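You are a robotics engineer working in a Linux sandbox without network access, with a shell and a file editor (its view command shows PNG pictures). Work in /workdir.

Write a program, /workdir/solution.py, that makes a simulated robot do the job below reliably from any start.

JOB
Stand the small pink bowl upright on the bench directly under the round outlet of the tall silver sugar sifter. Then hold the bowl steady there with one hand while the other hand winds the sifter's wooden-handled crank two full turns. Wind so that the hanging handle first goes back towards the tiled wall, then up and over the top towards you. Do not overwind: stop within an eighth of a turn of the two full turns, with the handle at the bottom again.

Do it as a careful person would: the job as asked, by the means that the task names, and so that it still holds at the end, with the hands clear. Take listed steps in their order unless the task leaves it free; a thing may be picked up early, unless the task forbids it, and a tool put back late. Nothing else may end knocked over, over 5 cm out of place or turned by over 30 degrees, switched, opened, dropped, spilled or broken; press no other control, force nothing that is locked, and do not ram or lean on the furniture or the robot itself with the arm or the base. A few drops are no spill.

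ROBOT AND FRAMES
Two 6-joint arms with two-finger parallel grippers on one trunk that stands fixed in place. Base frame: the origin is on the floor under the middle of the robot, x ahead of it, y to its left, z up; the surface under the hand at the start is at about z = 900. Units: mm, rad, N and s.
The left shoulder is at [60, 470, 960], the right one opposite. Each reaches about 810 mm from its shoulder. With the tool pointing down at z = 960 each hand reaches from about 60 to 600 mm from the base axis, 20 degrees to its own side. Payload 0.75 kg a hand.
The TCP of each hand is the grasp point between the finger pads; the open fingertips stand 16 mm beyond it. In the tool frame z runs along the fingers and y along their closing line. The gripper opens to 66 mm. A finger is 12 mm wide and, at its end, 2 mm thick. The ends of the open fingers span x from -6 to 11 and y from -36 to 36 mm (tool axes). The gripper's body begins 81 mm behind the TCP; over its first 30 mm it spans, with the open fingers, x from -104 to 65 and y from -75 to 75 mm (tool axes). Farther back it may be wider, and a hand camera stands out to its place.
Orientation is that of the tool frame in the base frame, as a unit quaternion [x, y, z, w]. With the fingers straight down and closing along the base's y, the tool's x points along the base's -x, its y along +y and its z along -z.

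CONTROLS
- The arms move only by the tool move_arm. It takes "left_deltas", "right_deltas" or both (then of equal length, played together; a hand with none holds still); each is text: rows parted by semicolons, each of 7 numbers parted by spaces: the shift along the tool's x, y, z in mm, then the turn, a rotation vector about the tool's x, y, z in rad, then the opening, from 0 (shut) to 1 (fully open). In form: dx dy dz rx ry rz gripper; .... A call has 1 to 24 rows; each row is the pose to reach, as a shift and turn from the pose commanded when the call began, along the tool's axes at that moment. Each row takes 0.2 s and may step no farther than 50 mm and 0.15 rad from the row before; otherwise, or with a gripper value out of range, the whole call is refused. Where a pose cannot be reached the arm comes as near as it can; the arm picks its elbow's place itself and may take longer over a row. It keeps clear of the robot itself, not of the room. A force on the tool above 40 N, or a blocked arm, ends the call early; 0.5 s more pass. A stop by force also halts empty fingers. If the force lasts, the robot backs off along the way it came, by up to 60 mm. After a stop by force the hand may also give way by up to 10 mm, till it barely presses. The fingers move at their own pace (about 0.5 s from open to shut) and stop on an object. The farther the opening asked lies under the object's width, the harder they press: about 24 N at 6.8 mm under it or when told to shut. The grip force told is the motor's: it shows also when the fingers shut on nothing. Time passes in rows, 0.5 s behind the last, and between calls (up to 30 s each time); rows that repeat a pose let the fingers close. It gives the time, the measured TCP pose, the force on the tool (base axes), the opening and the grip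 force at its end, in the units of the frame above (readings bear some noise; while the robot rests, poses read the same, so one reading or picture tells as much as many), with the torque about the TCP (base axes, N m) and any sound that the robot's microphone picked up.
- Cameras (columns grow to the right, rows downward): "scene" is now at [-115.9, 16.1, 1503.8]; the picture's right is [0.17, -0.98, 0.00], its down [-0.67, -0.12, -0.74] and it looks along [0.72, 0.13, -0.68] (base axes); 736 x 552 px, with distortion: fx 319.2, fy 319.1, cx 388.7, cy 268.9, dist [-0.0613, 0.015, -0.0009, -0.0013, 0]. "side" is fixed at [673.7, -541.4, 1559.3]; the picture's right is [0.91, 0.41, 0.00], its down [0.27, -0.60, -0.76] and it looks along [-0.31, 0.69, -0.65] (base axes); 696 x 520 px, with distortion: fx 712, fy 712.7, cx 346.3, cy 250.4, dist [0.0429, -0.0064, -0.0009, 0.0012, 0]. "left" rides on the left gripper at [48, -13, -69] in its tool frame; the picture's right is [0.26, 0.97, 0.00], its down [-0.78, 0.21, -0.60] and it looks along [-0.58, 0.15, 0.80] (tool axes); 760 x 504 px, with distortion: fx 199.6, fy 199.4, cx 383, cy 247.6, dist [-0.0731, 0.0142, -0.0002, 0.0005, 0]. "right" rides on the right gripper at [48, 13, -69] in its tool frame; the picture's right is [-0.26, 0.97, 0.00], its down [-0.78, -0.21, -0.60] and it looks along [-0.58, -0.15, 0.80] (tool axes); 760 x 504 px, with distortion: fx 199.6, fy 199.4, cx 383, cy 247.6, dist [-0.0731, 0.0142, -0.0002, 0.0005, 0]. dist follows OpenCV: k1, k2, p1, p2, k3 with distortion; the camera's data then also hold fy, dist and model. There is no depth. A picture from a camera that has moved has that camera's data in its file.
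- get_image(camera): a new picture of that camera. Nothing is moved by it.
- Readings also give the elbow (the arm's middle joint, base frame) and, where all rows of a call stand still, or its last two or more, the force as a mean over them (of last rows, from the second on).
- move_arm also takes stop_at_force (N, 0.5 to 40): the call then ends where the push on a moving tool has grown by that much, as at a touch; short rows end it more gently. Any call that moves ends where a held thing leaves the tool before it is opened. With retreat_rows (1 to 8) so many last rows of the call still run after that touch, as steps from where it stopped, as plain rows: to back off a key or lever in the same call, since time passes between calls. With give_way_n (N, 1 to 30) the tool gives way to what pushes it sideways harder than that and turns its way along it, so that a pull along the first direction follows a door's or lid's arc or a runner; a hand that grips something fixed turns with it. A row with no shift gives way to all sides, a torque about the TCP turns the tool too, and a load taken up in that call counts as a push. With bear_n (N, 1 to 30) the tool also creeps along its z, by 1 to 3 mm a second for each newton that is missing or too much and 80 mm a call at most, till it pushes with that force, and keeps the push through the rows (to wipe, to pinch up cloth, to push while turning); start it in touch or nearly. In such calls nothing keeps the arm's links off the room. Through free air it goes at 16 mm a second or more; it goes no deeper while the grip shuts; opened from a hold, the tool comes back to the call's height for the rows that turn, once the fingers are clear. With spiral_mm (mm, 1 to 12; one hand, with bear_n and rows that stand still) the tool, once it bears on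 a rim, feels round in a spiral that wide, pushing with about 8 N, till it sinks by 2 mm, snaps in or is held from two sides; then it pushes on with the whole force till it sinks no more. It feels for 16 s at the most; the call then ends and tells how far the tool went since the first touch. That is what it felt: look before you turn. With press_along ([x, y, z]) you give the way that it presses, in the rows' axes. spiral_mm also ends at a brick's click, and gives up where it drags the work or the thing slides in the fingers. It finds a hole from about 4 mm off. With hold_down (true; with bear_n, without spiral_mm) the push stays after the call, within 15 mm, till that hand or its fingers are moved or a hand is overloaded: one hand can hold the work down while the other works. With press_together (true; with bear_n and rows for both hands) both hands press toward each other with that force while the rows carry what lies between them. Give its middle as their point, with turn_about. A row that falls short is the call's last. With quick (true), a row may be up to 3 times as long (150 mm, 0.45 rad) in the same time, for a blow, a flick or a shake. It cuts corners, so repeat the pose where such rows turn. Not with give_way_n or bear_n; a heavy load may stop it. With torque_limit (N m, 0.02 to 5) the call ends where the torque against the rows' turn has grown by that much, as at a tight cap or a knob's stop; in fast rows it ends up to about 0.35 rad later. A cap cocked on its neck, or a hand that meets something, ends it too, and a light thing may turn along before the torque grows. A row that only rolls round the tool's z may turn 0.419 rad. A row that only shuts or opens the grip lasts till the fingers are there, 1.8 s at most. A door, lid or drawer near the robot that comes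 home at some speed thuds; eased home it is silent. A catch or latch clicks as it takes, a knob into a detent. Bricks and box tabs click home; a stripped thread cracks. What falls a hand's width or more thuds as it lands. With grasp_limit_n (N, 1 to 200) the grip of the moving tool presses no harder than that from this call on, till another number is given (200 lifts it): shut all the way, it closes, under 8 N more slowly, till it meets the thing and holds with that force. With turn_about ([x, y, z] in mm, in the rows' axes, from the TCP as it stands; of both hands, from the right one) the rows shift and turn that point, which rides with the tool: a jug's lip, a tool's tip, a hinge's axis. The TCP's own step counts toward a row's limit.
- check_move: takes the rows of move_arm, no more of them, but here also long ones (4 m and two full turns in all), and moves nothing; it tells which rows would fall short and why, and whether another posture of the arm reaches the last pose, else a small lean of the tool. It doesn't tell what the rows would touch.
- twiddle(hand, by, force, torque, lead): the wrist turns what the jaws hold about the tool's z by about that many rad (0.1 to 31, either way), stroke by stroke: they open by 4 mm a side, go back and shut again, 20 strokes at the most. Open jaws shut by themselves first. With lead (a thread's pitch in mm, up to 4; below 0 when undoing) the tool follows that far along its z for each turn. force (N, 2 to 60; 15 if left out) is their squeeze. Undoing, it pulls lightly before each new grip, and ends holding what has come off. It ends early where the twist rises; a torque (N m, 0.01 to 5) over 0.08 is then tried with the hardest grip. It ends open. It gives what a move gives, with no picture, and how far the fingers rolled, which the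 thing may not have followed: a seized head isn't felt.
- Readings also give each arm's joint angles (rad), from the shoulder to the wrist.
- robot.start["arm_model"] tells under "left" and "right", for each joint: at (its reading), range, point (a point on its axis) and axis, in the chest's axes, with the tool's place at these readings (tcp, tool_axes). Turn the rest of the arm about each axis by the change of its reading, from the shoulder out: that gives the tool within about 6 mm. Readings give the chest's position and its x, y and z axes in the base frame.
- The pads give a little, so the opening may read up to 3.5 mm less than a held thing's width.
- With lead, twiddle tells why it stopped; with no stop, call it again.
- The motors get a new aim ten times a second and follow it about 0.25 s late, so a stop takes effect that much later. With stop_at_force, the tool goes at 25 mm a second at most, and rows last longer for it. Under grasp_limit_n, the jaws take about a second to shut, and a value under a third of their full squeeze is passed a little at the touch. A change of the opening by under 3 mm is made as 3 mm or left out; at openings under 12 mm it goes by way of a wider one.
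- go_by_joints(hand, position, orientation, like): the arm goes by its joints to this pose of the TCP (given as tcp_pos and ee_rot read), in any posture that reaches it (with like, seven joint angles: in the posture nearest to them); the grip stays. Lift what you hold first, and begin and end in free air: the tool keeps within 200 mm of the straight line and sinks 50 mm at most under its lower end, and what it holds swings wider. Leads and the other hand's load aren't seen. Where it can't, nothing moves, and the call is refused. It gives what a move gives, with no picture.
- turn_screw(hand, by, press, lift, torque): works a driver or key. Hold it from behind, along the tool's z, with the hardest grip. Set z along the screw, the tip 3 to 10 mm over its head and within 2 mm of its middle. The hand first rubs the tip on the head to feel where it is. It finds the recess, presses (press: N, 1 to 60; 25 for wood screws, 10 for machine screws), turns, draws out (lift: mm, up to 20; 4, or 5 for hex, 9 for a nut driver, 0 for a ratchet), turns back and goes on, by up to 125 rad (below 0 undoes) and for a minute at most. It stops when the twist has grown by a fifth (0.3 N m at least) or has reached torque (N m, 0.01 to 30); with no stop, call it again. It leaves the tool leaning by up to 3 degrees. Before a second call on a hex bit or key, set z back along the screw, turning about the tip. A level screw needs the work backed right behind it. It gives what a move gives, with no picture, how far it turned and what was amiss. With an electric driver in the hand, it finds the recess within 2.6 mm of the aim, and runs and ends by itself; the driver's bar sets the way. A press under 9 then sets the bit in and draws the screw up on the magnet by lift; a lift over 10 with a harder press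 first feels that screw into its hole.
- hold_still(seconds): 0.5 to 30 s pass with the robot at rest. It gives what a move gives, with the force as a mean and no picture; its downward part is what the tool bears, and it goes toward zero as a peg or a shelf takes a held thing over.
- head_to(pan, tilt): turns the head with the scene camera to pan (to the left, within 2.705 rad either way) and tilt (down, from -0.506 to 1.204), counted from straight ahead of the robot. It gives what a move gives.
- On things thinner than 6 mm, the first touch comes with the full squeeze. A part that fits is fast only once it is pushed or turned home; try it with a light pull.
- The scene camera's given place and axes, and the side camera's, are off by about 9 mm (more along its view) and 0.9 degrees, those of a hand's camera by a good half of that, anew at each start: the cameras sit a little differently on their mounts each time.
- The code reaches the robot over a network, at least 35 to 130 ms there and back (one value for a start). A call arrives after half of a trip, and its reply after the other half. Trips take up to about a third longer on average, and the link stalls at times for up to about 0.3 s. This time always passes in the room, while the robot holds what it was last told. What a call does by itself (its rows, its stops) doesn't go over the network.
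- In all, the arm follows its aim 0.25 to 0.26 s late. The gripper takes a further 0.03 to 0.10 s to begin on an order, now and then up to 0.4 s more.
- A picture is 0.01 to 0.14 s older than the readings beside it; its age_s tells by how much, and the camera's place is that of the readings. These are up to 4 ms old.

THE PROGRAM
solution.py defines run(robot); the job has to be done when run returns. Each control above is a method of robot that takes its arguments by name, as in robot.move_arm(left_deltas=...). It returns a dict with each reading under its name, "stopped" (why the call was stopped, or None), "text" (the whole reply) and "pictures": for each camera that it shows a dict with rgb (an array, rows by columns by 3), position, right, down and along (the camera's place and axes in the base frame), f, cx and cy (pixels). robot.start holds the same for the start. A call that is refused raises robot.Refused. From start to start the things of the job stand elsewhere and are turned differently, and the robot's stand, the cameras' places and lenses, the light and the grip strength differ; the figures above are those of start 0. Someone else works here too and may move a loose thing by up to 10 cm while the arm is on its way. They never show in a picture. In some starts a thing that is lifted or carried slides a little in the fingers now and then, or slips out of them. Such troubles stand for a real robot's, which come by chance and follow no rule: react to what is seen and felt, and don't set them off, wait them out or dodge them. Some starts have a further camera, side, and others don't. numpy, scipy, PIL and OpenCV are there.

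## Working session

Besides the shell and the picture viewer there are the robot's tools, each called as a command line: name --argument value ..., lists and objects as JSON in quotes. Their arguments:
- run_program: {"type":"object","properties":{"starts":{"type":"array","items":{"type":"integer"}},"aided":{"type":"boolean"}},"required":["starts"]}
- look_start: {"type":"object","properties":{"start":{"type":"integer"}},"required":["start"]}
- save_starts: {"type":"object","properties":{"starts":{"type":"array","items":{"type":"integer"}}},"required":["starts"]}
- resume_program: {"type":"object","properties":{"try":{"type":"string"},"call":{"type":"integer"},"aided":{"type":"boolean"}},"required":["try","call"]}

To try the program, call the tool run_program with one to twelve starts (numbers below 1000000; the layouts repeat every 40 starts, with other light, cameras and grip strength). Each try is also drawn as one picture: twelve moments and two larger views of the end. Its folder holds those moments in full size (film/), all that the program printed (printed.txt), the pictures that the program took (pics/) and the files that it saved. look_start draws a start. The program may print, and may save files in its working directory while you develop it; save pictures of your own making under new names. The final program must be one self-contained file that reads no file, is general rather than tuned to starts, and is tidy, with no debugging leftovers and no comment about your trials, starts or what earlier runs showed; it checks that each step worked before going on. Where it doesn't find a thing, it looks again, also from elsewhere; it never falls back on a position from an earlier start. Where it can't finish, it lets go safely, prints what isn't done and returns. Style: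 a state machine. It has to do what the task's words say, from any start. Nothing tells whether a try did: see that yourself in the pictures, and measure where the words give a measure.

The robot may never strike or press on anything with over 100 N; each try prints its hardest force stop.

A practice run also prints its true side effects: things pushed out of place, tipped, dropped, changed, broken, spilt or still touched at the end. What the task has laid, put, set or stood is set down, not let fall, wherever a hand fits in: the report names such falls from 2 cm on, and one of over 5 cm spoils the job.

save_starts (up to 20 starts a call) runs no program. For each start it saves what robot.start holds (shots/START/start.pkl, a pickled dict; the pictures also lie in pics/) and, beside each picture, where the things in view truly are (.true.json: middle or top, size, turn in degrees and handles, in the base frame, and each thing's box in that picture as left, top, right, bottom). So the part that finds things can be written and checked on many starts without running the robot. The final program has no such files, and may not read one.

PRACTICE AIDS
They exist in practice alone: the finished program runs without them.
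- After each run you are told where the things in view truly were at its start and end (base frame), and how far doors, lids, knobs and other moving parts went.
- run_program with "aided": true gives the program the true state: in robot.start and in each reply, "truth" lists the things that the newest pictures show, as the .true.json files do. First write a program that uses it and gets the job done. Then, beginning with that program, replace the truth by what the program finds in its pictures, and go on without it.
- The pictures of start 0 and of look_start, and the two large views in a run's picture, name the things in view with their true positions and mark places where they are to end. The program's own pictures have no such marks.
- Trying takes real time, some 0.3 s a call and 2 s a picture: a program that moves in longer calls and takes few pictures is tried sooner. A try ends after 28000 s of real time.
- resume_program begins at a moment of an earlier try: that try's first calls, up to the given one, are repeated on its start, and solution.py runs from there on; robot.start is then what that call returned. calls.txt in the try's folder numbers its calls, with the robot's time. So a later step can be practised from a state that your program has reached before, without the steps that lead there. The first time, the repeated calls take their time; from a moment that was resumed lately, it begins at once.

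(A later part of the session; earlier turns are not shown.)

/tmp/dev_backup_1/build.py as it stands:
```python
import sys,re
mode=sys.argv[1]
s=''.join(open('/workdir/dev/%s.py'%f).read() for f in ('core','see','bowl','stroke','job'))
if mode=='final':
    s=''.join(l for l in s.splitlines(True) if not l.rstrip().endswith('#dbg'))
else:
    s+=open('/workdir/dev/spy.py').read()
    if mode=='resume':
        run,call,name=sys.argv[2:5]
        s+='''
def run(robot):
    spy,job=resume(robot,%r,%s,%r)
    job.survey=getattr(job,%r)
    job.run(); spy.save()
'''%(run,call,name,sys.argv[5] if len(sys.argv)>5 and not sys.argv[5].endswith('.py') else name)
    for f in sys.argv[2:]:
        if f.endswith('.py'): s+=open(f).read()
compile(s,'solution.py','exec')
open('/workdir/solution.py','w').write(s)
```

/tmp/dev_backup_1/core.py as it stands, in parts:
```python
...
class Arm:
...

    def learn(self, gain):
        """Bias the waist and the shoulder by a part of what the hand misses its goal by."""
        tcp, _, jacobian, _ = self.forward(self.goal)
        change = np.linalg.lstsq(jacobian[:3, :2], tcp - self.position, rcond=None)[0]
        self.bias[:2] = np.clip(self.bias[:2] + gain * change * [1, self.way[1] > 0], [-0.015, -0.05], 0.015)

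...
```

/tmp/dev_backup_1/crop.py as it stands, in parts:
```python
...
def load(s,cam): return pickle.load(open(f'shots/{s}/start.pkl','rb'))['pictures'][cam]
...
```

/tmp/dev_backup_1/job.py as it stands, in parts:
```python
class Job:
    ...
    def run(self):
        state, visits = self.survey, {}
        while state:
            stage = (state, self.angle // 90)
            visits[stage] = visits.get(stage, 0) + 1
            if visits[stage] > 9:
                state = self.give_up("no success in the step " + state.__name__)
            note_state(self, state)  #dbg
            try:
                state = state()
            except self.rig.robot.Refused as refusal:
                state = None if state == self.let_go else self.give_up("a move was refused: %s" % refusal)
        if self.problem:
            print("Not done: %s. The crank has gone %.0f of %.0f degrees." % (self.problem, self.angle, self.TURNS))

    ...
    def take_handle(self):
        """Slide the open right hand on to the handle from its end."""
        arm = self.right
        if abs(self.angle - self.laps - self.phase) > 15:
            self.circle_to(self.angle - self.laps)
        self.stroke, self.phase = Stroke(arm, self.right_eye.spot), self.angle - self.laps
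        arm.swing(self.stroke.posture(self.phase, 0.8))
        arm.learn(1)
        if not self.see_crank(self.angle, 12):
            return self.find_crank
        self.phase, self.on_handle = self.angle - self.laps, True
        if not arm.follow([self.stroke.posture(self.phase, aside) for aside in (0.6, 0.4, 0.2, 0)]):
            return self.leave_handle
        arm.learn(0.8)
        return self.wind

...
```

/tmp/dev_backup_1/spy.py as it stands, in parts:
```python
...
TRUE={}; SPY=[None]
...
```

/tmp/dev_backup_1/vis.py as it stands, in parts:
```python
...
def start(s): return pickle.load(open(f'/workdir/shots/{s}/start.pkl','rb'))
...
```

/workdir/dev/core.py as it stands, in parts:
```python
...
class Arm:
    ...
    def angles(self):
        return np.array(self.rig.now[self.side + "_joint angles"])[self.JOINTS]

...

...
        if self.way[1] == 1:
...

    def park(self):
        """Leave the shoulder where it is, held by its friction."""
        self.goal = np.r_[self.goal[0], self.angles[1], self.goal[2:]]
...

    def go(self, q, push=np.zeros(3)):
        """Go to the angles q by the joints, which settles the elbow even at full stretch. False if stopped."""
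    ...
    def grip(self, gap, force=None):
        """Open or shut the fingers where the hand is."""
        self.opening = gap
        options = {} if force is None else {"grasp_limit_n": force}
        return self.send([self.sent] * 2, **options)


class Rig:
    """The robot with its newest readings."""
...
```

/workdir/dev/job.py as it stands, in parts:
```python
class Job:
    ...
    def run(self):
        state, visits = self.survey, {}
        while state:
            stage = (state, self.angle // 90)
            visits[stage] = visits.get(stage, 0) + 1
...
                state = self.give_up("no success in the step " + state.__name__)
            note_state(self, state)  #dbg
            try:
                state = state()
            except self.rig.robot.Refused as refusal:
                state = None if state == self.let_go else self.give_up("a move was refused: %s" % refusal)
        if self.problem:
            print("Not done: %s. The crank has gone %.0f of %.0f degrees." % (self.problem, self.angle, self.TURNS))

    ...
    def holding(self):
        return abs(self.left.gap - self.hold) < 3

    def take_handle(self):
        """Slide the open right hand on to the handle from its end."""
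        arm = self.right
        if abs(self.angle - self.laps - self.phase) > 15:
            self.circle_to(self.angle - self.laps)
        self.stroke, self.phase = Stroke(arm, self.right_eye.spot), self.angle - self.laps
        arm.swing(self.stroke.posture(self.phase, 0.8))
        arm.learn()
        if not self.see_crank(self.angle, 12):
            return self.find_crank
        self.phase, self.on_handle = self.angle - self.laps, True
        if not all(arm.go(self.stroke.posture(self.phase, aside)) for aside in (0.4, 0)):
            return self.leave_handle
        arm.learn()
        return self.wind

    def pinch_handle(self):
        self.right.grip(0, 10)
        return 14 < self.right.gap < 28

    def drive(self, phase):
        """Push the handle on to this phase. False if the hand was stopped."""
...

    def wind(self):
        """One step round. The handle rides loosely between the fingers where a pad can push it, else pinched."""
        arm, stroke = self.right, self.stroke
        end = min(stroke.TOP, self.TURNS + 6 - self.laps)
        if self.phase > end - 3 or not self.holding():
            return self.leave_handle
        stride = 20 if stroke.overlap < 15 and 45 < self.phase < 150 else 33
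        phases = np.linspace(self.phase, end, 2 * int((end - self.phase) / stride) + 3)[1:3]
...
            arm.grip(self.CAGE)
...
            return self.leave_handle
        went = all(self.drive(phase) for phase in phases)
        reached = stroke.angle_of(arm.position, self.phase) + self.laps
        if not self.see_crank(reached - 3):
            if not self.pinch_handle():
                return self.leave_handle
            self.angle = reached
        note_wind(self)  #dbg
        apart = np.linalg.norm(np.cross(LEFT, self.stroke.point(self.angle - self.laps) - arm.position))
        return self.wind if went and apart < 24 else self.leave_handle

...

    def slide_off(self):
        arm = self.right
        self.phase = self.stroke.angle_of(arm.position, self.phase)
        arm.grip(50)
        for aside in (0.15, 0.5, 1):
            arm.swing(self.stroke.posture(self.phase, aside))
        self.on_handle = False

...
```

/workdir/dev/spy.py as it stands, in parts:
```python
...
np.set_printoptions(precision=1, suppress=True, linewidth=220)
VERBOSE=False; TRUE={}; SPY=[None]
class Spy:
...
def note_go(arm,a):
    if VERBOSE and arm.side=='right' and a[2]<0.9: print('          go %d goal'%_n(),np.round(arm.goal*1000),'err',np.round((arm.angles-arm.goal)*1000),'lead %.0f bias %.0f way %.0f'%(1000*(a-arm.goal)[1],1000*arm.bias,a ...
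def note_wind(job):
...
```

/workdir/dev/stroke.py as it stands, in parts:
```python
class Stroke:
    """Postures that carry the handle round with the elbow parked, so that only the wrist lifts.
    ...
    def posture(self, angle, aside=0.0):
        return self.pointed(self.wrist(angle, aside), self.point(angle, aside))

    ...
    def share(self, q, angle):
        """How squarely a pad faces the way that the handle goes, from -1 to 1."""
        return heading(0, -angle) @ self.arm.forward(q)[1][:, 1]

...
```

```bash
cd /workdir/dev && python - <<'EOF'
s=open('core.py').read()
def rep(a,b):
    global s
    assert s.count(a)==1,(s.count(a),a)
    s=s.replace(a,b)
rep('''    def learn(self, gain):
        """After lowering the shoulder: allow for a part of what it misses its goal by."""
        if self.way[1] == 1:
            self.bias = np.clip(self.bias + gain * (self.goal[1] - self.angles[1]), -0.03, 0.015)
''','''    def learn(self):
        """After lowering the shoulder: allow for a part of what the outstretched arm sags by."""
        if self.way[1] == 1:
            self.bias = np.clip(self.bias + 0.35 * (self.goal - self.angles)[1:3] @ [1, 0.5], -0.03, 0.015)
''')
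rep("        self.way[1:3] = 0\n","        self.way[1:3] = 0.35\n")
open('core.py','w').write(s)
s=open('job.py').read()
rep("arm.learn(1)","arm.learn()"); rep("arm.learn(0.8)","arm.learn()"); rep("arm.learn(0.3)","arm.learn()")
a=s.index("    def wind(self):"); b=s.index("        reached = ")
s=s[:a]+'''    def wind(self):
        """One step round. The handle rides loosely between the fingers where a pad can push it, else pinched."""
        arm, stroke = self.right, self.stroke
        end = min(stroke.TOP, self.TURNS + 6 - self.laps)
        if self.phase > end - 3 or not self.holding():
            return self.leave_handle
        stride = 20 if stroke.overlap < 15 and 45 < self.phase < 150 else 33
        phases = np.linspace(self.phase, end, 2 * int((end - self.phase) / stride) + 3)[1:3]
        loose = all(abs(stroke.share(stroke.posture(a), a)) > (0.62 if a < -60 else 0.74) for a in phases)
        if not loose and self.phase + self.laps - self.angle > 5 and self.phase < end - 15:
            return self.reseat
        if loose and arm.opening != self.CAGE:
            arm.grip(self.CAGE)
        if not loose and arm.opening and not self.pinch_handle():
            return self.leave_handle
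        went = all(self.drive(phase) for phase in phases)
'''+s[b:]
rep('''    def slide_off(self):''','''    def reseat(self):
        """A pinched handle rolls deeper into the hand as it turns: take it anew, near the fingertips."""
        self.phase = self.angle - self.laps - 3
        self.right.grip(self.CAGE + 5)
        return self.wind if self.right.go(self.stroke.posture(self.phase)) else self.leave_handle

    def slide_off(self):''')
rep("if visits[stage] > 9:","if visits[stage] > (20 if state == self.wind else 9):")
open('job.py','w').write(s)
s=open('spy.py').read()
s=s.replace("if arm.side=='right' and a[2]<0.9: print('          go","if VERBOSE and arm.side=='right' and a[2]<0.9: print('          go").replace("TRUE={};","VERBOSE=False; TRUE={};")
open('spy.py','w').write(s)
EOF
cd /workdir && python dev/build.py dev && python - <<'EOF'
for f in ('core','see','bowl','stroke'): exec(open('/workdir/dev/%s.py'%f).read())
import pickle
class Fake:
    def __init__(s,st): s.start=st
rig=Rig(Fake(pickle.load(open('/workdir/shots/0/start.pkl','rb'))))
for spot in ((590,20),(590,120),(640,70),(640,120),(640,-130)):
    st=Stroke(rig.right,np.array([*spot,900.]))
    print(spot,'overlap %.0f elbow %.2f'%(st.overlap,st.elbow))
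    A=np.arange(-168,193,12); print(' '.join('%5d'%a for a in A)); print(' '.join('%5.2f'%st.share(st.posture(a),a) for a in A)); print(' '.join('%5.2f'%st.posture(a)[1] for a in A))
EOF
```

```text
(590, 20) overlap 91 elbow 1.13
 -168  -156  -144  -132  -120  -108   -96   -84   -72   -60   -48   -36   -24   -12     0    12    24    36    48    60    72    84    96   108   120   132   144   156   168   180   192
-0.61 -0.83 -0.97 -1.00 -0.92 -0.76 -0.54 -0.31 -0.07  0.15  0.33  0.49  0.61  0.71  0.78  0.83  0.88  0.92  0.95  0.97  0.99  0.99  1.00  1.00  0.99  0.98  0.97  0.96  0.94  0.92  0.88
 0.35  0.33  0.32  0.32  0.32  0.34  0.36  0.38  0.41  0.44  0.47  0.50  0.53  0.55  0.57  0.58  0.60  0.62  0.63  0.65  0.66  0.67  0.68  0.69  0.69  0.70  0.71  0.73  0.75  0.77  0.79
(590, 120) overlap 36 elbow 0.52
 -168  -156  -144  -132  -120  -108   -96   -84   -72   -60   -48   -36   -24   -12     0    12    24    36    48    60    72    84    96   108   120   132   144   156   168   180   192
-0.67 -0.89 -0.99 -0.98 -0.87 -0.68 -0.46 -0.22  0.02  0.23  0.41  0.56  0.68  0.77  0.83  0.88  0.91  0.94  0.96  0.97  0.99  0.99  1.00  1.00  1.00  0.99  0.98  0.97  0.95  0.92  0.88
 0.71  0.70  0.69  0.69  0.69  0.70  0.72  0.75  0.77  0.80  0.83  0.85  0.88  0.90  0.91  0.93  0.94  0.95  0.96  0.97  0.98  0.99  1.00  1.01  1.02  1.03  1.04  1.05  1.06  1.08  1.10
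(640, 70) overlap 24 elbow 0.44
 -168  -156  -144  -132  -120  -108   -96   -84   -72   -60   -48   -36   -24   -12     0    12    24    36    48    60    72    84    96   108   120   132   144   156   168   180   192
-0.63 -0.85 -0.98 -0.99 -0.90 -0.73 -0.52 -0.28 -0.05  0.16  0.35  0.50  0.62  0.71  0.79  0.84  0.88  0.91  0.94  0.96  0.98  0.99  1.00  1.00  1.00  0.99  0.97  0.95  0.93  0.90  0.85
 0.76  0.74  0.73  0.73  0.73  0.74  0.76  0.79  0.81  0.84  0.87  0.89  0.92  0.94  0.96  0.98  0.99  1.00  1.01  1.02  1.03  1.04  1.05  1.06  1.07  1.08  1.09  1.09  1.11  1.12  1.14
(640, 120) overlap -3 elbow 0.36
 -168  -156  -144  -132  -120  -108   -96   -84   -72   -60   -48   -36   -24   -12     0    12    24    36    48    60    72    84    96   108   120   132   144   156   168   180   192
-0.43 -0.72 -0.92 -1.00 -0.96 -0.83 -0.63 -0.41 -0.18  0.03  0.21  0.36  0.48  0.58  0.66  0.72  0.77  0.82  0.87  0.92  0.95  0.98  1.00  1.00  0.99  0.96  0.93  0.90  0.86  0.82  0.78
 0.86  0.84  0.83  0.82  0.82  0.83  0.85  0.87  0.89  0.92  0.95  0.97  1.00  1.02  1.04  1.06  1.08  1.09  1.10  1.11  1.11  1.11  1.10  1.10  1.10  1.10  1.10  1.11  1.13  1.14  1.16
(640, -130) overlap 106 elbow 1.26
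 -168  -156  -144  -132  -120  -108   -96   -84   -72   -60   -48   -36   -24   -12     0    12    24    36    48    60    72    84    96   108   120   132   144   156   168   180   192
-0.60 -0.82 -0.96 -1.00 -0.94 -0.80 -0.60 -0.37 -0.14  0.08  0.27  0.43  0.56  0.67  0.75  0.81  0.86  0.91  0.94  0.97  0.98  1.00  1.00  1.00  0.99  0.97  0.96  0.94  0.92  0.88  0.84
 0.24  0.22  0.20  0.20  0.21  0.22  0.24  0.27  0.30  0.34  0.37  0.40  0.43  0.45  0.47  0.49  0.51  0.53  0.55  0.56  0.58  0.59  0.60  0.61  0.62  0.63  0.65  0.67  0.69  0.71  0.73
```

run_program --starts '[0,10,11]' --aided true

```text
start 0: the program ran to its end; ended at 235 s after 215 calls; force stops 0; side effects: none; picture: runs/023_start0/film.png
truly, at the start (base frame, mm): small bowl middle [428.0, -53.0, 928.0], turned 69.0 degrees; sugar sifter stand top [590.0, 20.0, 900.0], turned -180.0 degrees; sugar sifter crank middle [590.0, -65.0, 1033.0], turned to 0.0 degrees (shut 0.0, open 360.0); egg wash bowl middle [390.0, -200.0, 920.0], turned 180.0 degrees; plum pastry middle [369.0, 210.0, 915.0]; chilled pie in its tin middle [512.0, -200.0, 915.0], turned 180.0 degrees; poppy seed mill crank middle [590.0, 345.0, 1033.0], turned to 0.0 degrees (shut 0.0, open 360.0)
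truly, at the end (base frame, mm): small bowl middle [592.0, 23.0, 928.0], turned 87.0 degrees; sugar sifter stand top [590.0, 20.0, 900.0], turned -180.0 degrees; sugar sifter crank middle [597.0, -65.0, 1034.0], turned to 725.6 degrees (shut 0.0, open 360.0); plum pastry middle [369.0, 210.0, 915.0]; egg wash bowl middle [390.0, -200.0, 920.0], turned 180.0 degrees; chilled pie in its tin middle [512.0, -200.0, 915.0], turned 180.0 degrees; poppy seed mill crank middle [590.0, 345.0, 1033.0], turned to 0.0 degrees (shut 0.0, open 360.0); rolling pin middle [530.0, -500.0, 928.0], turned -90.0 degrees; glazing brush middle [685.0, -210.0, 906.0], turned -90.0 degrees; dough ball middle [710.0, -380.0, 919.0]; small steel bowl middle [590.0, 430.0, 930.0], turned 180.0 degrees; dough ball middle [710.0, -500.0, 920.0]; baking tray middle [740.0, -500.0, 908.0], turned -90.0 degrees; nozzle drawer middle [381.0, -400.0, 697.0], slid to 0.0 (shut 0.0, open 370.0)
truly, parts that move: sugar sifter crank turns from 0 (shut) to 360 (open) degrees: 0 at the start, 0 to 725.6 on the way, 725.6 at the end; poppy seed mill crank turns from 0 (shut) to 360 (open) degrees: 0 at the start, 0 to 0 on the way, 0 at the end; nozzle drawer slides from 0 (shut) to 370 (open) mm: 0 at the start, 0 to 0 on the way, 0 at the end
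pen 31 gap 32.0 | handle y -104 side -3.3 depth -2.5 | f [ 3. -3.  4.] q [  52.   80.  111.  -41. -136.  118.]
== leave_handle  call 156 t=169
== find_crank  call 160 t=174
  161 r z [-0.  2.  5.] [-0.7  0.8 -0.3] clear 0.68 n 183 spot [ 3.  1. -3.] angle 548 score 0.48 (true 550.4)
== take_handle  call 167 t=182
  169 r z [ 2.  0. -2.] [ 0.1 -0.2  0.2] clear 0.51 n 650 spot [ 3.  2. -3.] angle 551 score 0.43 (true 550.4)
  175 r z [ 1. -0.  0.] [-0.2  0.5  0.4] clear 0.52 n 473 spot [ 4.  2. -2.] angle 579 score 0.43 (true 577.5)
       phase -140 lag 1 open 31 gap 31.4 | handle y -95 side 2.1 depth -4.4 | f [-1.  1. -4.] q [ 61.  32. 110.  37.  74. 177.]
  178 r z [-1.  0.  2.] [ 0.1  0.4 -0.1] clear 0.37 n 637 spot [ 4.  1. -2.] angle 609 score 0.32 (true 607.3)
       phase -110 lag 0 open 31 gap 31.4 | handle y -101 side 2.7 depth 4.5 | f [5. 2. 8.] q [ 61.  35. 111.  39.  91. 192.]
  182 r z [-1.  2.  2.] [ 0.1  0.5 -0.7] clear 0.34 n 594 spot [ 3.  1. -2.] angle 659 score 0.26 (true 640.1)
       phase -81 lag -1 open 0 gap 23.1 | handle y -101 side 1.2 depth 2.1 | f [-9. -5. -0.] q [ 61.  40. 111.  40.  99. 200.]
  186 r z [-1. -0. -3.] [-0.5 -0.6  0.1] clear 0.53 n 476 spot [ 3.  2. -1.] angle 664 score 0.43 (true 664.7)
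       phase -52 lag 4 open 0 gap 20.8 | handle y -104 side 0.6 depth 9.0 | f [-22. -10.   0.] q [ 60.  47. 111.  40.  96. 198.]
  189 r z [ 1.  0. -3.] [ 0.1 -0.1  0. ] clear 0.50 n 449 spot [ 3.  2. -1.] angle 691 score 0.40 (true 692.6)
       phase -23 lag 6 open 0 gap 20.1 | handle y -107 side -0.4 depth 14.1 | f [-3.  3.  1.] q [ 58.  54. 111.  39.  82. 188.]
== reseat  call 189 t=205
  195 r z [ 0. -1. -2.] [ 0.  -0.2  0.2] clear 0.51 n 475 spot [ 3.  2. -2.] angle 711 score 0.41 (true 711.8)
       phase -13 lag -4 open 0 gap 23.4 | handle y -92 side -0.2 depth -13.6 | f [-14.  -5.   2.] q [ 58.  55. 111.  38.  74. 185.]
  199 r z [ 0. -0. -0.] [ 0.4 -0.1  0.1] clear 0.53 n 423 spot [ 3.  2. -2.] angle 725 score 0.46 (true 725.5)
       phase 6 lag 1 open 31 gap 32.0 | handle y -104 side -4.7 depth 0.4 | f [-12.  -7.   0.] q [ 57.  58. 111.  29.  59. 182.]
== leave_handle  call 199 t=216
== find_crank  call 203 t=221
  204 r z [ 1.  0. -4.] [ 0.4 -0.4  0.2] clear 0.60 n 380 spot [ 3.  2. -2.] angle 724 score 0.50 (true 725.6)
== let_go  call 204 t=221
  214 l z [ 1. -0. -1.] [ 0.  -0.   0.2] clear 0.58 n 439 spot [-6. -9.  2.]
  214 bowl [589.  13. 930.] tilt 4 clear 0.62 pink 0.79 | tilt 0 err [ -3. -10.   2.] | gap 29.4

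start 10: the program ran to its end; ended at 266 s after 233 calls; force stops 0; side effects: none; picture: runs/023_start10/film.png
truly, at the start (base frame, mm): small bowl middle [391.0, -53.0, 928.0], turned 74.0 degrees; sugar sifter stand top [640.0, 20.0, 900.0], turned 180.0 degrees; sugar sifter crank middle [640.0, -65.0, 1033.0], turned to 0.0 degrees (shut 0.0, open 360.0); plum pastry middle [419.0, 210.0, 915.0]; egg wash bowl middle [440.0, -200.0, 920.0], turned 180.0 degrees; chilled pie in its tin middle [562.0, -200.0, 915.0], turned 180.0 degrees; poppy seed mill crank middle [640.0, 345.0, 1033.0], turned to 0.0 degrees (shut 0.0, open 360.0)
truly, at the end (base frame, mm): small bowl middle [642.0, 22.0, 928.0], turned 89.0 degrees; sugar sifter stand top [640.0, 20.0, 900.0], turned 180.0 degrees; sugar sifter crank middle [638.0, -65.0, 1033.0], turned to 718.5 degrees (shut 0.0, open 360.0); plum pastry middle [419.0, 210.0, 915.0]; egg wash bowl middle [440.0, -200.0, 920.0], turned 180.0 degrees; chilled pie in its tin middle [562.0, -200.0, 915.0], turned 180.0 degrees; poppy seed mill crank middle [640.0, 345.0, 1033.0], turned to 0.0 degrees (shut 0.0, open 360.0); rolling pin middle [580.0, -500.0, 928.0], turned -90.0 degrees; small steel bowl middle [640.0, 430.0, 930.0], turned 180.0 degrees; glazing brush middle [735.0, -210.0, 906.0], turned -90.0 degrees; dough ball middle [760.0, -380.0, 919.0]; dough ball middle [760.0, -500.0, 920.0]; nozzle drawer middle [431.0, -400.0, 697.0], slid to 0.0 (shut 0.0, open 370.0)
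truly, parts that move: sugar sifter crank turns from 0 (shut) to 360 (open) degrees: 0 at the start, 0 to 718.5 on the way, 718.5 at the end; poppy seed mill crank turns from 0 (shut) to 360 (open) degrees: 0 at the start, 0 to 0 on the way, 0 at the end; nozzle drawer slides from 0 (shut) to 370 (open) mm: 0 at the start, 0 to 0 on the way, 0 at the end
 518.9)
       phase 162 lag 3 open 31 gap 31.7 | handle y -110 side -4.8 depth 2.2 | f [-1. -2.  4.] q [ 48.  94.  75. -40. -93. 134.]
  179 r z [ 1. -0.  1.] [ 0.6 -1.   0.5] clear 0.45 n 294 spot [-2.  5. -6.] angle 549 score 0.35 (true 548.5)
       phase 192 lag 3 open 31 gap 31.7 | handle y -100 side -3.4 depth -6.6 | f [-20. -14.   3.] q [  50.   99.   75.  -40. -124.  113.]
== leave_handle  call 179 t=201
== find_crank  call 183 t=206
  184 r z [1. 1. 7.] [-0.6  0.6 -0. ] clear 0.64 n 194 spot [-2.  5. -6.] angle 547 score 0.49 (true 548.6)
== take_handle  call 190 t=215
  192 r z [ 2. -0. -4.] [-0.2 -0.1  0.1] clear 0.50 n 683 spot [-1.  5. -6.] angle 549 score 0.43 (true 548.6)
  198 r z [-0. -0. -1.] [-0.4  0.   0.3] clear 0.51 n 495 spot [-1.  5. -6.] angle 575 score 0.42 (true 575.0)
       phase -141 lag 3 open 31 gap 31.7 | handle y -94 side 3.6 depth -5.2 | f [11.  4.  2.] q [ 55.  53.  75.  40.  88. 164.]
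  201 r z [-1.  0.  2.] [-0.4  0.6  0. ] clear 0.36 n 636 spot [-1.  5. -6.] angle 609 score 0.33 (true 606.7)
       phase -112 lag -1 open 31 gap 31.7 | handle y -99 side 3.1 depth 3.4 | f [ 2. -0.  5.] q [ 56.  55.  76.  40. 107. 181.]
  205 r z [-1. -0. -1.] [-0.2 -0.3 -0.2] clear 0.47 n 581 spot [-1.  5. -5.] angle 637 score 0.40 (true 638.0)
       phase -82 lag 0 open 0 gap 20.6 | handle y -104 side 1.1 depth 7.4 | f [12.  8. 10.] q [ 56.  61.  75.  40. 114. 189.]
  208 r z [-1. -0. -1.] [-0.4 -0.5 -0. ] clear 0.55 n 472 spot [-1.  5. -6.] angle 662 score 0.45 (true 662.7)
       phase -53 lag 5 open 0 gap 19.7 | handle y -107 side 0.5 depth 12.7 | f [-13.  -4.   0.] q [ 55.  68.  76.  39. 111. 186.]
  211 r z [ 0. -0. -1.] [-0.2 -0.2 -0.1] clear 0.51 n 461 spot [-1.  5. -6.] angle 689 score 0.39 (true 690.5)
       phase -23 lag 7 open 0 gap 18.7 | handle y -111 side -0.5 depth 19.1 | f [-20.  -9.  -1.] q [ 53.  74.  76.  38.  97. 175.]
  215 r z [ 1. -1. -0.] [ 0.3  0.3 -0. ] clear 0.51 n 480 spot [-1.  5. -6.] angle 717 score 0.42 (true 718.2)
       phase 6 lag 9 open 31 gap 32.2 | handle y -111 side -7.1 depth 14.7 | f [-5.  0. -2.] q [ 51.  79.  76.  38.  74. 160.]
== leave_handle  call 215 t=243
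== find_crank  call 219 t=249
  220 r z [ 1.  0. -2.] [ 0.4 -0.3 -0. ] clear 0.63 n 440 spot [-1.  5. -6.] angle 718 score 0.52 (true 718.5)
== let_go  call 220 t=249
  232 l z [ 1. -0. -1.] [0.1 0.2 0.1] clear 0.61 n 487 spot [-1.  9. -4.]
  232 bowl [643.  32. 923.] tilt 1 clear 0.66 pink 0.77 | tilt 0 err [ 1. 10. -5.] | gap 29.8

start 11: the program ran to its end; ended at 244 s after 212 calls; force stops 0; side effects: none; picture: runs/023_start11/film.png
truly, at the start (base frame, mm): small bowl middle [404.0, 3.0, 928.0], turned 76.0 degrees; sugar sifter stand top [640.0, 70.0, 900.0], turned -180.0 degrees; sugar sifter crank middle [640.0, -15.0, 1033.0], turned to 0.0 degrees (shut 0.0, open 360.0); egg wash bowl middle [440.0, -150.0, 920.0], turned 180.0 degrees; plum pastry middle [419.0, 260.0, 915.0]; chilled pie in its tin middle [562.0, -150.0, 915.0], turned 180.0 degrees
truly, at the end (base frame, mm): small bowl middle [639.0, 75.0, 928.0], turned 95.0 degrees; sugar sifter stand top [640.0, 70.0, 900.0], turned -180.0 degrees; sugar sifter crank middle [641.0, -15.0, 1033.0], turned to 720.5 degrees (shut 0.0, open 360.0); plum pastry middle [419.0, 260.0, 915.0]; egg wash bowl middle [440.0, -150.0, 920.0], turned 180.0 degrees; poppy seed mill crank middle [640.0, 395.0, 1033.0], turned to 0.0 degrees (shut 0.0, open 360.0); chilled pie in its tin middle [562.0, -150.0, 915.0], turned 180.0 degrees; rolling pin middle [580.0, -450.0, 928.0], turned -90.0 degrees; small steel bowl middle [640.0, 480.0, 930.0], turned 180.0 degrees; dough ball middle [760.0, -330.0, 919.0]; glazing brush middle [735.0, -160.0, 906.0], turned -90.0 degrees; nozzle drawer middle [431.0, -350.0, 697.0], slid to 0.0 (shut 0.0, open 370.0); dough ball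 middle [760.0, -450.0, 920.0]
truly, parts that move: sugar sifter crank turns from 0 (shut) to 360 (open) degrees: 0 at the start, 0 to 720.5 on the way, 720.5 at the end; poppy seed mill crank turns from 0 (shut) to 360 (open) degrees: 0 at the start, 0 to 0 on the way, 0 at the end; nozzle drawer slides from 0 (shut) to 370 (open) mm: 0 at the start, 0 to 0 on the way, 0 at the end
519 score 0.41 (true 519.3)
       phase 159 lag 0 open 31 gap 31.6 | handle y -116 side -4.4 depth 1.2 | f [6. 3. 4.] q [ 51. 109.  44. -26. -68. 145.]
  156 r z [-0.  0. -1.] [ 0.1  0.6 -0.1] clear 0.55 n 251 spot [ 6. -5. -1.] angle 551 score 0.40 (true 551.9)
       phase 192 lag 1 open 31 gap 31.3 | handle y -114 side -4.5 depth 2.3 | f [-14. -12.   2.] q [  52.  113.   44.  -29. -100.  125.]
== leave_handle  call 156 t=177
== find_crank  call 160 t=182
  161 r z [0. 2. 6.] [-1.5  0.  -0.5] clear 0.68 n 171 spot [ 5. -5. -1.] angle 551 score 0.47 (true 551.9)
== take_handle  call 167 t=191
  169 r z [ 3.  1. -2.] [ 0.9 -0.2  0.4] clear 0.52 n 720 spot [ 5. -5. -1.] angle 552 score 0.44 (true 551.9)
  175 r z [ 1. -1. -0.] [ 0.4 -0.   0.6] clear 0.49 n 428 spot [ 6. -5. -1.] angle 580 score 0.42 (true 579.8)
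       phase -139 lag 1 open 31 gap 31.3 | handle y -92 side 1.7 depth -6.7 | f [ 6.  2. -2.] q [ 57.  72.  45.  51. 100. 178.]
  178 r z [ 0. -0.  4.] [0.1 0.6 0.1] clear 0.37 n 675 spot [ 6. -5. -1.] angle 615 score 0.34 (true 613.3)
       phase -110 lag -5 open 31 gap 31.2 | handle y -96 side 0.7 depth 0.4 | f [-6. -6.  1.] q [ 58.  75.  43.  51. 119. 196.]
  182 r z [-0.  1.  3.] [ 0.2  0.3 -0.1] clear 0.29 n 619 spot [ 6. -5. -0.] angle None (true 640.7)
       phase -81 lag 0 open 0 gap 23.2 | handle y -99 side 0.8 depth 1.7 | f [-17.  -9.  -0.] q [ 57.  79.  44.  51. 125. 203.]
  186 r z [-0.  0. -1.] [-0.1  0.3 -0.2] clear 0.43 n 521 spot [ 6. -5. -0.] angle 667 score 0.40 (true 666.9)
       phase -52 lag 1 open 0 gap 23.1 | handle y -100 side -0.1 depth 2.0 | f [-5.  2.  4.] q [ 56.  86.  43.  50. 122. 202.]
  189 r z [ 0.  0. -1.] [ 0.6 -0.2  0.1] clear 0.44 n 501 spot [ 6. -5. -0.] angle 693 score 0.40 (true 693.2)
       phase -23 lag 5 open 0 gap 21.4 | handle y -105 side -0.8 depth 9.8 | f [-29. -13.  -1.] q [ 55.  91.  46.  51. 106. 189.]
  192 r z [ 2. -0. -1.] [ 0.9 -0.2  0.5] clear 0.47 n 423 spot [ 6. -5. -0.] angle 718 score 0.40 (true 719.7)
       phase 6 lag 8 open 0 gap 20.6 | handle y -107 side -0.9 depth 13.0 | f [-2.  3. -2.] q [ 53.  98.  44.  50.  86. 172.]
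== leave_handle  call 192 t=220
== find_crank  call 196 t=225
  197 r z [ 1.  0. -5.] [ 1.  -0.1  0.2] clear 0.59 n 443 spot [ 6. -6. -1.] angle 719 score 0.51 (true 720.5)
== let_go  call 197 t=225
  211 l z [ 1.  0. -1.] [-0.2  0.1  0. ] clear 0.60 n 423 spot [1. 5. 0.]
  211 bowl [642.  78. 927.] tilt 5 clear 0.66 pink 0.79 | tilt 0 err [ 3.  3. -1.] | gap 30.4
```

```bash
cd /workdir; ls; wc -l dev/*.py; cat dev/core.py
```

```text
dev
pics
runs
shots
solution.py
start0
    41 dev/bowl.py
    19 dev/build.py
     7 dev/calls.py
    26 dev/cmd.py
   250 dev/core.py
    21 dev/crop.py
    24 dev/e1.py
    26 dev/e2.py
    22 dev/e3.py
    60 dev/e4.py
    16 dev/e5.py
    38 dev/e6.py
    31 dev/fitw.py
    12 dev/id1.py
    22 dev/id2.py
   331 dev/job.py
    23 dev/kin.py
    26 dev/lag.py
     5 dev/lg.py
    77 dev/lib0.py
    10 dev/mont.py
    25 dev/off.py
    12 dev/ov.py
    20 dev/replay.py
   332 dev/see.py
    68 dev/shape.py
    66 dev/spy.py
   102 dev/stroke.py
    11 dev/summ.py
     8 dev/tile.py
    29 dev/tri.py
    46 dev/vis.py
    11 dev/werr.py
    19 dev/wind0.py
    69 dev/wind1.py
  1905 total
import cv2
import numpy as np
from scipy.spatial import ConvexHull
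from scipy.spatial.transform import Rotation

UP = np.array([0.0, 0.0, 1.0])
LEFT = np.array([0.0, 1.0, 0.0])
FULL_GAP = 66.0
FINGERTIP = 15.0
BENCH = 900.0


def unit(v):
    return np.asarray(v, float) / np.linalg.norm(v)


def turn(rotvec):
    return cv2.Rodrigues(np.asarray(rotvec, float))[0]


def rotvec(matrix):
    return Rotation.from_matrix(matrix).as_rotvec()


def tool_frame(along, closing):
    """Tool axes as columns, for fingers that point `along` and shut on `closing`."""
    z = unit(along)
    y = unit(closing - z * (closing @ z))
    return np.column_stack([np.cross(y, z), y, z])


def heading(azimuth, dip=0.0):
    """Unit vector at an azimuth, dipping below the level (degrees)."""
    a, d = np.radians([azimuth, dip])
    return np.array([np.cos(a) * np.cos(d), np.sin(a) * np.cos(d), -np.sin(d)])


class Arm:
    """One arm: kinematics, and moves that allow for its sag and friction."""

    JOINTS = [0, 1, 3, 4, 5, 6]
    # Per joint: yield (rad / N m), sag (rad / N m of weight), friction (rad, rad / N m).
    YIELD = 1 / np.array([180.0, 208.0, 370.0, 60.0, 87.0, 30.0])
    SAG = np.array([0, 2.7, 1.3, 0, 5.0, 0]) / 1000
    DRAG = np.array([2.5, 12.0, 9.5, 0, 5.0, 0]) / 1000
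    LOAD_DRAG = np.array([0.85, 0.85, 0, 0, 0, 0]) / 1000

    def __init__(self, rig, side):
        self.rig, self.side = rig, side
        model, chest = rig.robot.start["arm_model"][side], np.array(rig.now["chest position"])
        self.home = np.array(model["at"])[self.JOINTS]
        self.limits = np.array(model["range"])[self.JOINTS]
        self.points = np.array(model["point"])[self.JOINTS] + chest
        self.axes = np.array([unit(model["axis"][j]) for j in self.JOINTS])
        self.tcp = np.array(model["tcp"]) + chest
        self.tool = Rotation.from_matrix(np.array(model["tool_axes"]).T).as_matrix()
        self.shoulder = self.points[1]
        upper, fore = self.points[2] - self.points[1], self.points[4] - self.points[2]
        self.wrist_reach = np.linalg.norm(upper) + np.linalg.norm(fore)
        self.hand_length = np.linalg.norm(self.tcp - self.points[4])
        self.reach = self.wrist_reach + self.hand_length
        self.straight = self.home[2] - np.arccos(unit(upper) @ unit(fore))
        self.offsets, self.bias = np.zeros(6), 0.0
        self.opening = min(self.gap, FULL_GAP)
        self.resync()

    @property
    def reading(self):
        return (np.array(self.rig.now[self.side + "_tcp_pos"]),
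                Rotation.from_quat(self.rig.now[self.side + "_ee_rot"]).as_matrix())

    @property
    def position(self):
        return self.truly(*self.reading)[0]

    @property
    def frame(self):
        return self.truly(*self.reading)[1]

    @property
    def angles(self):
        return np.array(self.rig.now[self.side + "_joint angles"])[self.JOINTS]

    @property
    def gap(self):
        return self.rig.now[self.side + "_finger_gap"]

    def truly(self, position, axes):
        """Where a thing on the hand is, allowing for the joints' offsets, given where it is read to be."""
        read, true = self.forward(self.angles - self.offsets), self.forward(self.angles)
        lean = true[1] @ read[1].T
        return true[0] + lean @ (position - read[0]), lean @ axes

    def resync(self):
        """Take the measured pose as the commanded one, as the robot does after a stop."""
        self.sent = self.reading
        self.goal = self.angles
        self.way = np.zeros(6)
        self.trim = np.zeros(3)

    def forward(self, q):
        """TCP, tool axes, Jacobian and joint places when the joints read q."""
        r, t, points, axes = np.eye(3), np.zeros(3), [], []
        for point, axis, angle in zip(self.points, self.axes, q + self.offsets - self.home):
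            points.append(r @ point + t)
            axes.append(r @ axis)
            step = turn(axes[-1] * angle)
            r, t = step @ r, step @ (t - points[-1]) + points[-1]
        tcp, points, axes = r @ self.tcp + t, np.array(points), np.array(axes)
        return tcp, r @ self.tool, np.vstack([np.cross(axes, tcp - points).T, axes.T]), points

    def solve(self, position, frame, seed):
        """Elbow-up angles near `seed` for a pose, and by how many mm they miss it."""
        q, weight = np.array(seed, float), np.array([1, 1, 1, 200, 200, 200.0])
        low, high = self.limits[:, 0] + 0.03, self.limits[:, 1] - 0.03
        low[2] = self.straight + 0.04
        for _ in range(50):
            tcp, axes, jacobian, _ = self.forward(q)
            miss = weight * np.r_[position - tcp, rotvec(frame @ axes.T)]
            jacobian = jacobian * weight[:, None]
            step = np.linalg.solve(jacobian.T @ jacobian + 25 * np.eye(6), jacobian.T @ miss)
            q = np.clip(q + step * min(1.0, 0.3 / (abs(step).max() + 1e-9)), low, high)
            if np.linalg.norm(miss) < 0.05:
                break
        return q, np.linalg.norm(miss)

    def aim(self, q, push=np.zeros(3)):
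        """Make q the goal. Returns the angles to command so that the arm rests there, pushing with `push` (N)."""
        moving = abs(q - self.goal) > 5e-4
        self.way, self.goal = np.where(moving, np.sign(q - self.goal), self.way), q
        if moving[1] != moving[2]:
            self.way[1:3] = np.where(moving[1:3], 1, 0.5) * self.way[1 if moving[1] else 2]
        tcp, _, jacobian, points = self.forward(q)
        weight = np.zeros(6)
        for last, kg, place in ((1, 0.8, (points[1] + points[2]) / 2),
                                (2, 1.1, (points[2] + points[4]) / 2),
                                (4, 1.1, 0.6 * points[4] + 0.4 * tcp)):
            torque = (np.cross(place - points, UP * kg * 9.81e-3) * jacobian[3:].T).sum(1)
            weight[:last + 1] += torque[:last + 1]
        work = jacobian[:3].T @ push / 1000
        drag = self.DRAG + self.LOAD_DRAG * abs(weight + work)
        lead = self.SAG * weight + self.YIELD * work + self.way * drag + self.bias * np.eye(6)[1]
        return np.clip(q + lead, *self.limits.T)

    def pose(self, angles):
        """The pose that the robot reads at these angles."""
        return self.forward(angles - self.offsets)[:2]

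    def learn(self):
        """After lowering the shoulder: allow for a part of what the outstretched arm sags by."""
        if self.way[1] == 1:
            self.bias = np.clip(self.bias + 0.35 * (self.goal - self.angles)[1:3] @ [1, 0.5], -0.03, 0.015)

    def park(self):
        """Leave the shoulder where it is, held by its friction."""
        self.goal = np.r_[self.goal[0], self.angles[1], self.goal[2:]]
        self.way[1:3] = 0.35

    def go(self, q, push=np.zeros(3)):
        """Go to the angles q by the joints, which settles the elbow even at full stretch. False if stopped."""
        angles = self.aim(q, push)
        self.sent = self.pose(angles)
        reply = self.rig.call("go_by_joints", hand=self.side, position=self.sent[0].tolist(),
                              orientation=Rotation.from_matrix(self.sent[1]).as_quat().tolist(),
                              like=np.insert(angles, 2, 0).tolist())
        note_go(self, angles)  #dbg
        if reply["stopped"]:
            self.resync()
        return not reply["stopped"]

    def swing(self, q):
        """Go a long way by the joints, with a second try after a stop.

        Near full stretch, shoulder and elbow turning against each other read as a great force,
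        so there they take turns, the one that lifts first.
        """
        self.trim = np.zeros(3)
        for _ in range(2):
            change, path = q - self.goal, [self.goal]
            for step in np.linspace(self.goal, q, int(max(abs(change[2]) / 0.25, abs(change).max() / 0.6)) + 2)[1:]:
                if change[1] * change[2] < -1e-3 and min(step[2], path[-1][2]) < 0.85:
                    path.append(np.where(np.arange(6) == (1 if change[1] > 0 else 2), path[-1], step))
                path.append(step)
            if all(self.go(step) for step in path[1:]):
                return True
        return False

    def row(self, pose):
        position, frame = self.sent
        values = [*(frame.T @ (pose[0] - position)), *rotvec(frame.T @ pose[1]), self.opening / FULL_GAP]
        return " ".join("%.4f" % v for v in values)

    def send(self, poses, **options):
        """Command these poses, one a row. False if the robot stopped on the way."""
        rows, last = [], self.sent
        for pose in poses:
            shift, spin = pose[0] - last[0], rotvec(last[1].T @ pose[1])
            parts = int(max(np.linalg.norm(shift) / 48, np.linalg.norm(spin) / 0.145)) + 1
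            rows += [(last[0] + shift * k / parts, last[1] @ turn(spin * k / parts))
                     for k in range(1, parts + 1)]
            last = pose
        for first in range(0, len(rows), 24):
            batch = rows[first:first + 24]
            text = "; ".join(self.row(pose) for pose in batch)
            reply = self.rig.call("move_arm", **{self.side + "_deltas": text}, **options)
            self.sent = batch[-1]
            if reply["stopped"]:
                self.resync()
                return False
        return True

    def line(self, position, frame, stride=20.0):
        """Move the TCP straight to a pose."""
        start, axes = self.forward(self.goal)[:2]
        shift, spin = position + self.trim - start, rotvec(axes.T @ frame)
        steps, poses = int(max(np.linalg.norm(shift) / stride, np.linalg.norm(spin) / 0.1)) + 1, []
        for part in np.arange(1, steps + 1) / steps:
            q, _ = self.solve(start + shift * part, axes @ turn(spin * part), self.goal)
            poses.append(self.pose(self.aim(q)))
        return self.send(poses)

    def settle(self, position, frame, within=2.0, stride=20.0):
        """Move straight to a pose and correct until the readings agree with it."""
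        for _ in range(4):
            if not self.line(position, frame, stride):
                return False
            miss = position - self.position
            if np.linalg.norm(miss) < within:
                break
            self.trim = np.clip(self.trim + 0.8 * miss, -15, 15)
        return np.linalg.norm(miss) < 3 * within + 4

    def grip(self, gap, force=None):
        """Open or shut the fingers where the hand is."""
        self.opening = gap
        options = {} if force is None else {"grasp_limit_n": force}
        return self.send([self.sent] * 2, **options)


class Rig:
    """The robot with its newest readings."""

    def __init__(self, robot):
        self.robot, self.now = robot, robot.start
        self.left, self.right = Arm(self, "left"), Arm(self, "right")

    def call(self, name, **arguments):
        reply = getattr(self.robot, name)(**arguments)
        self.now = {**self.now, **reply}
        return reply
```

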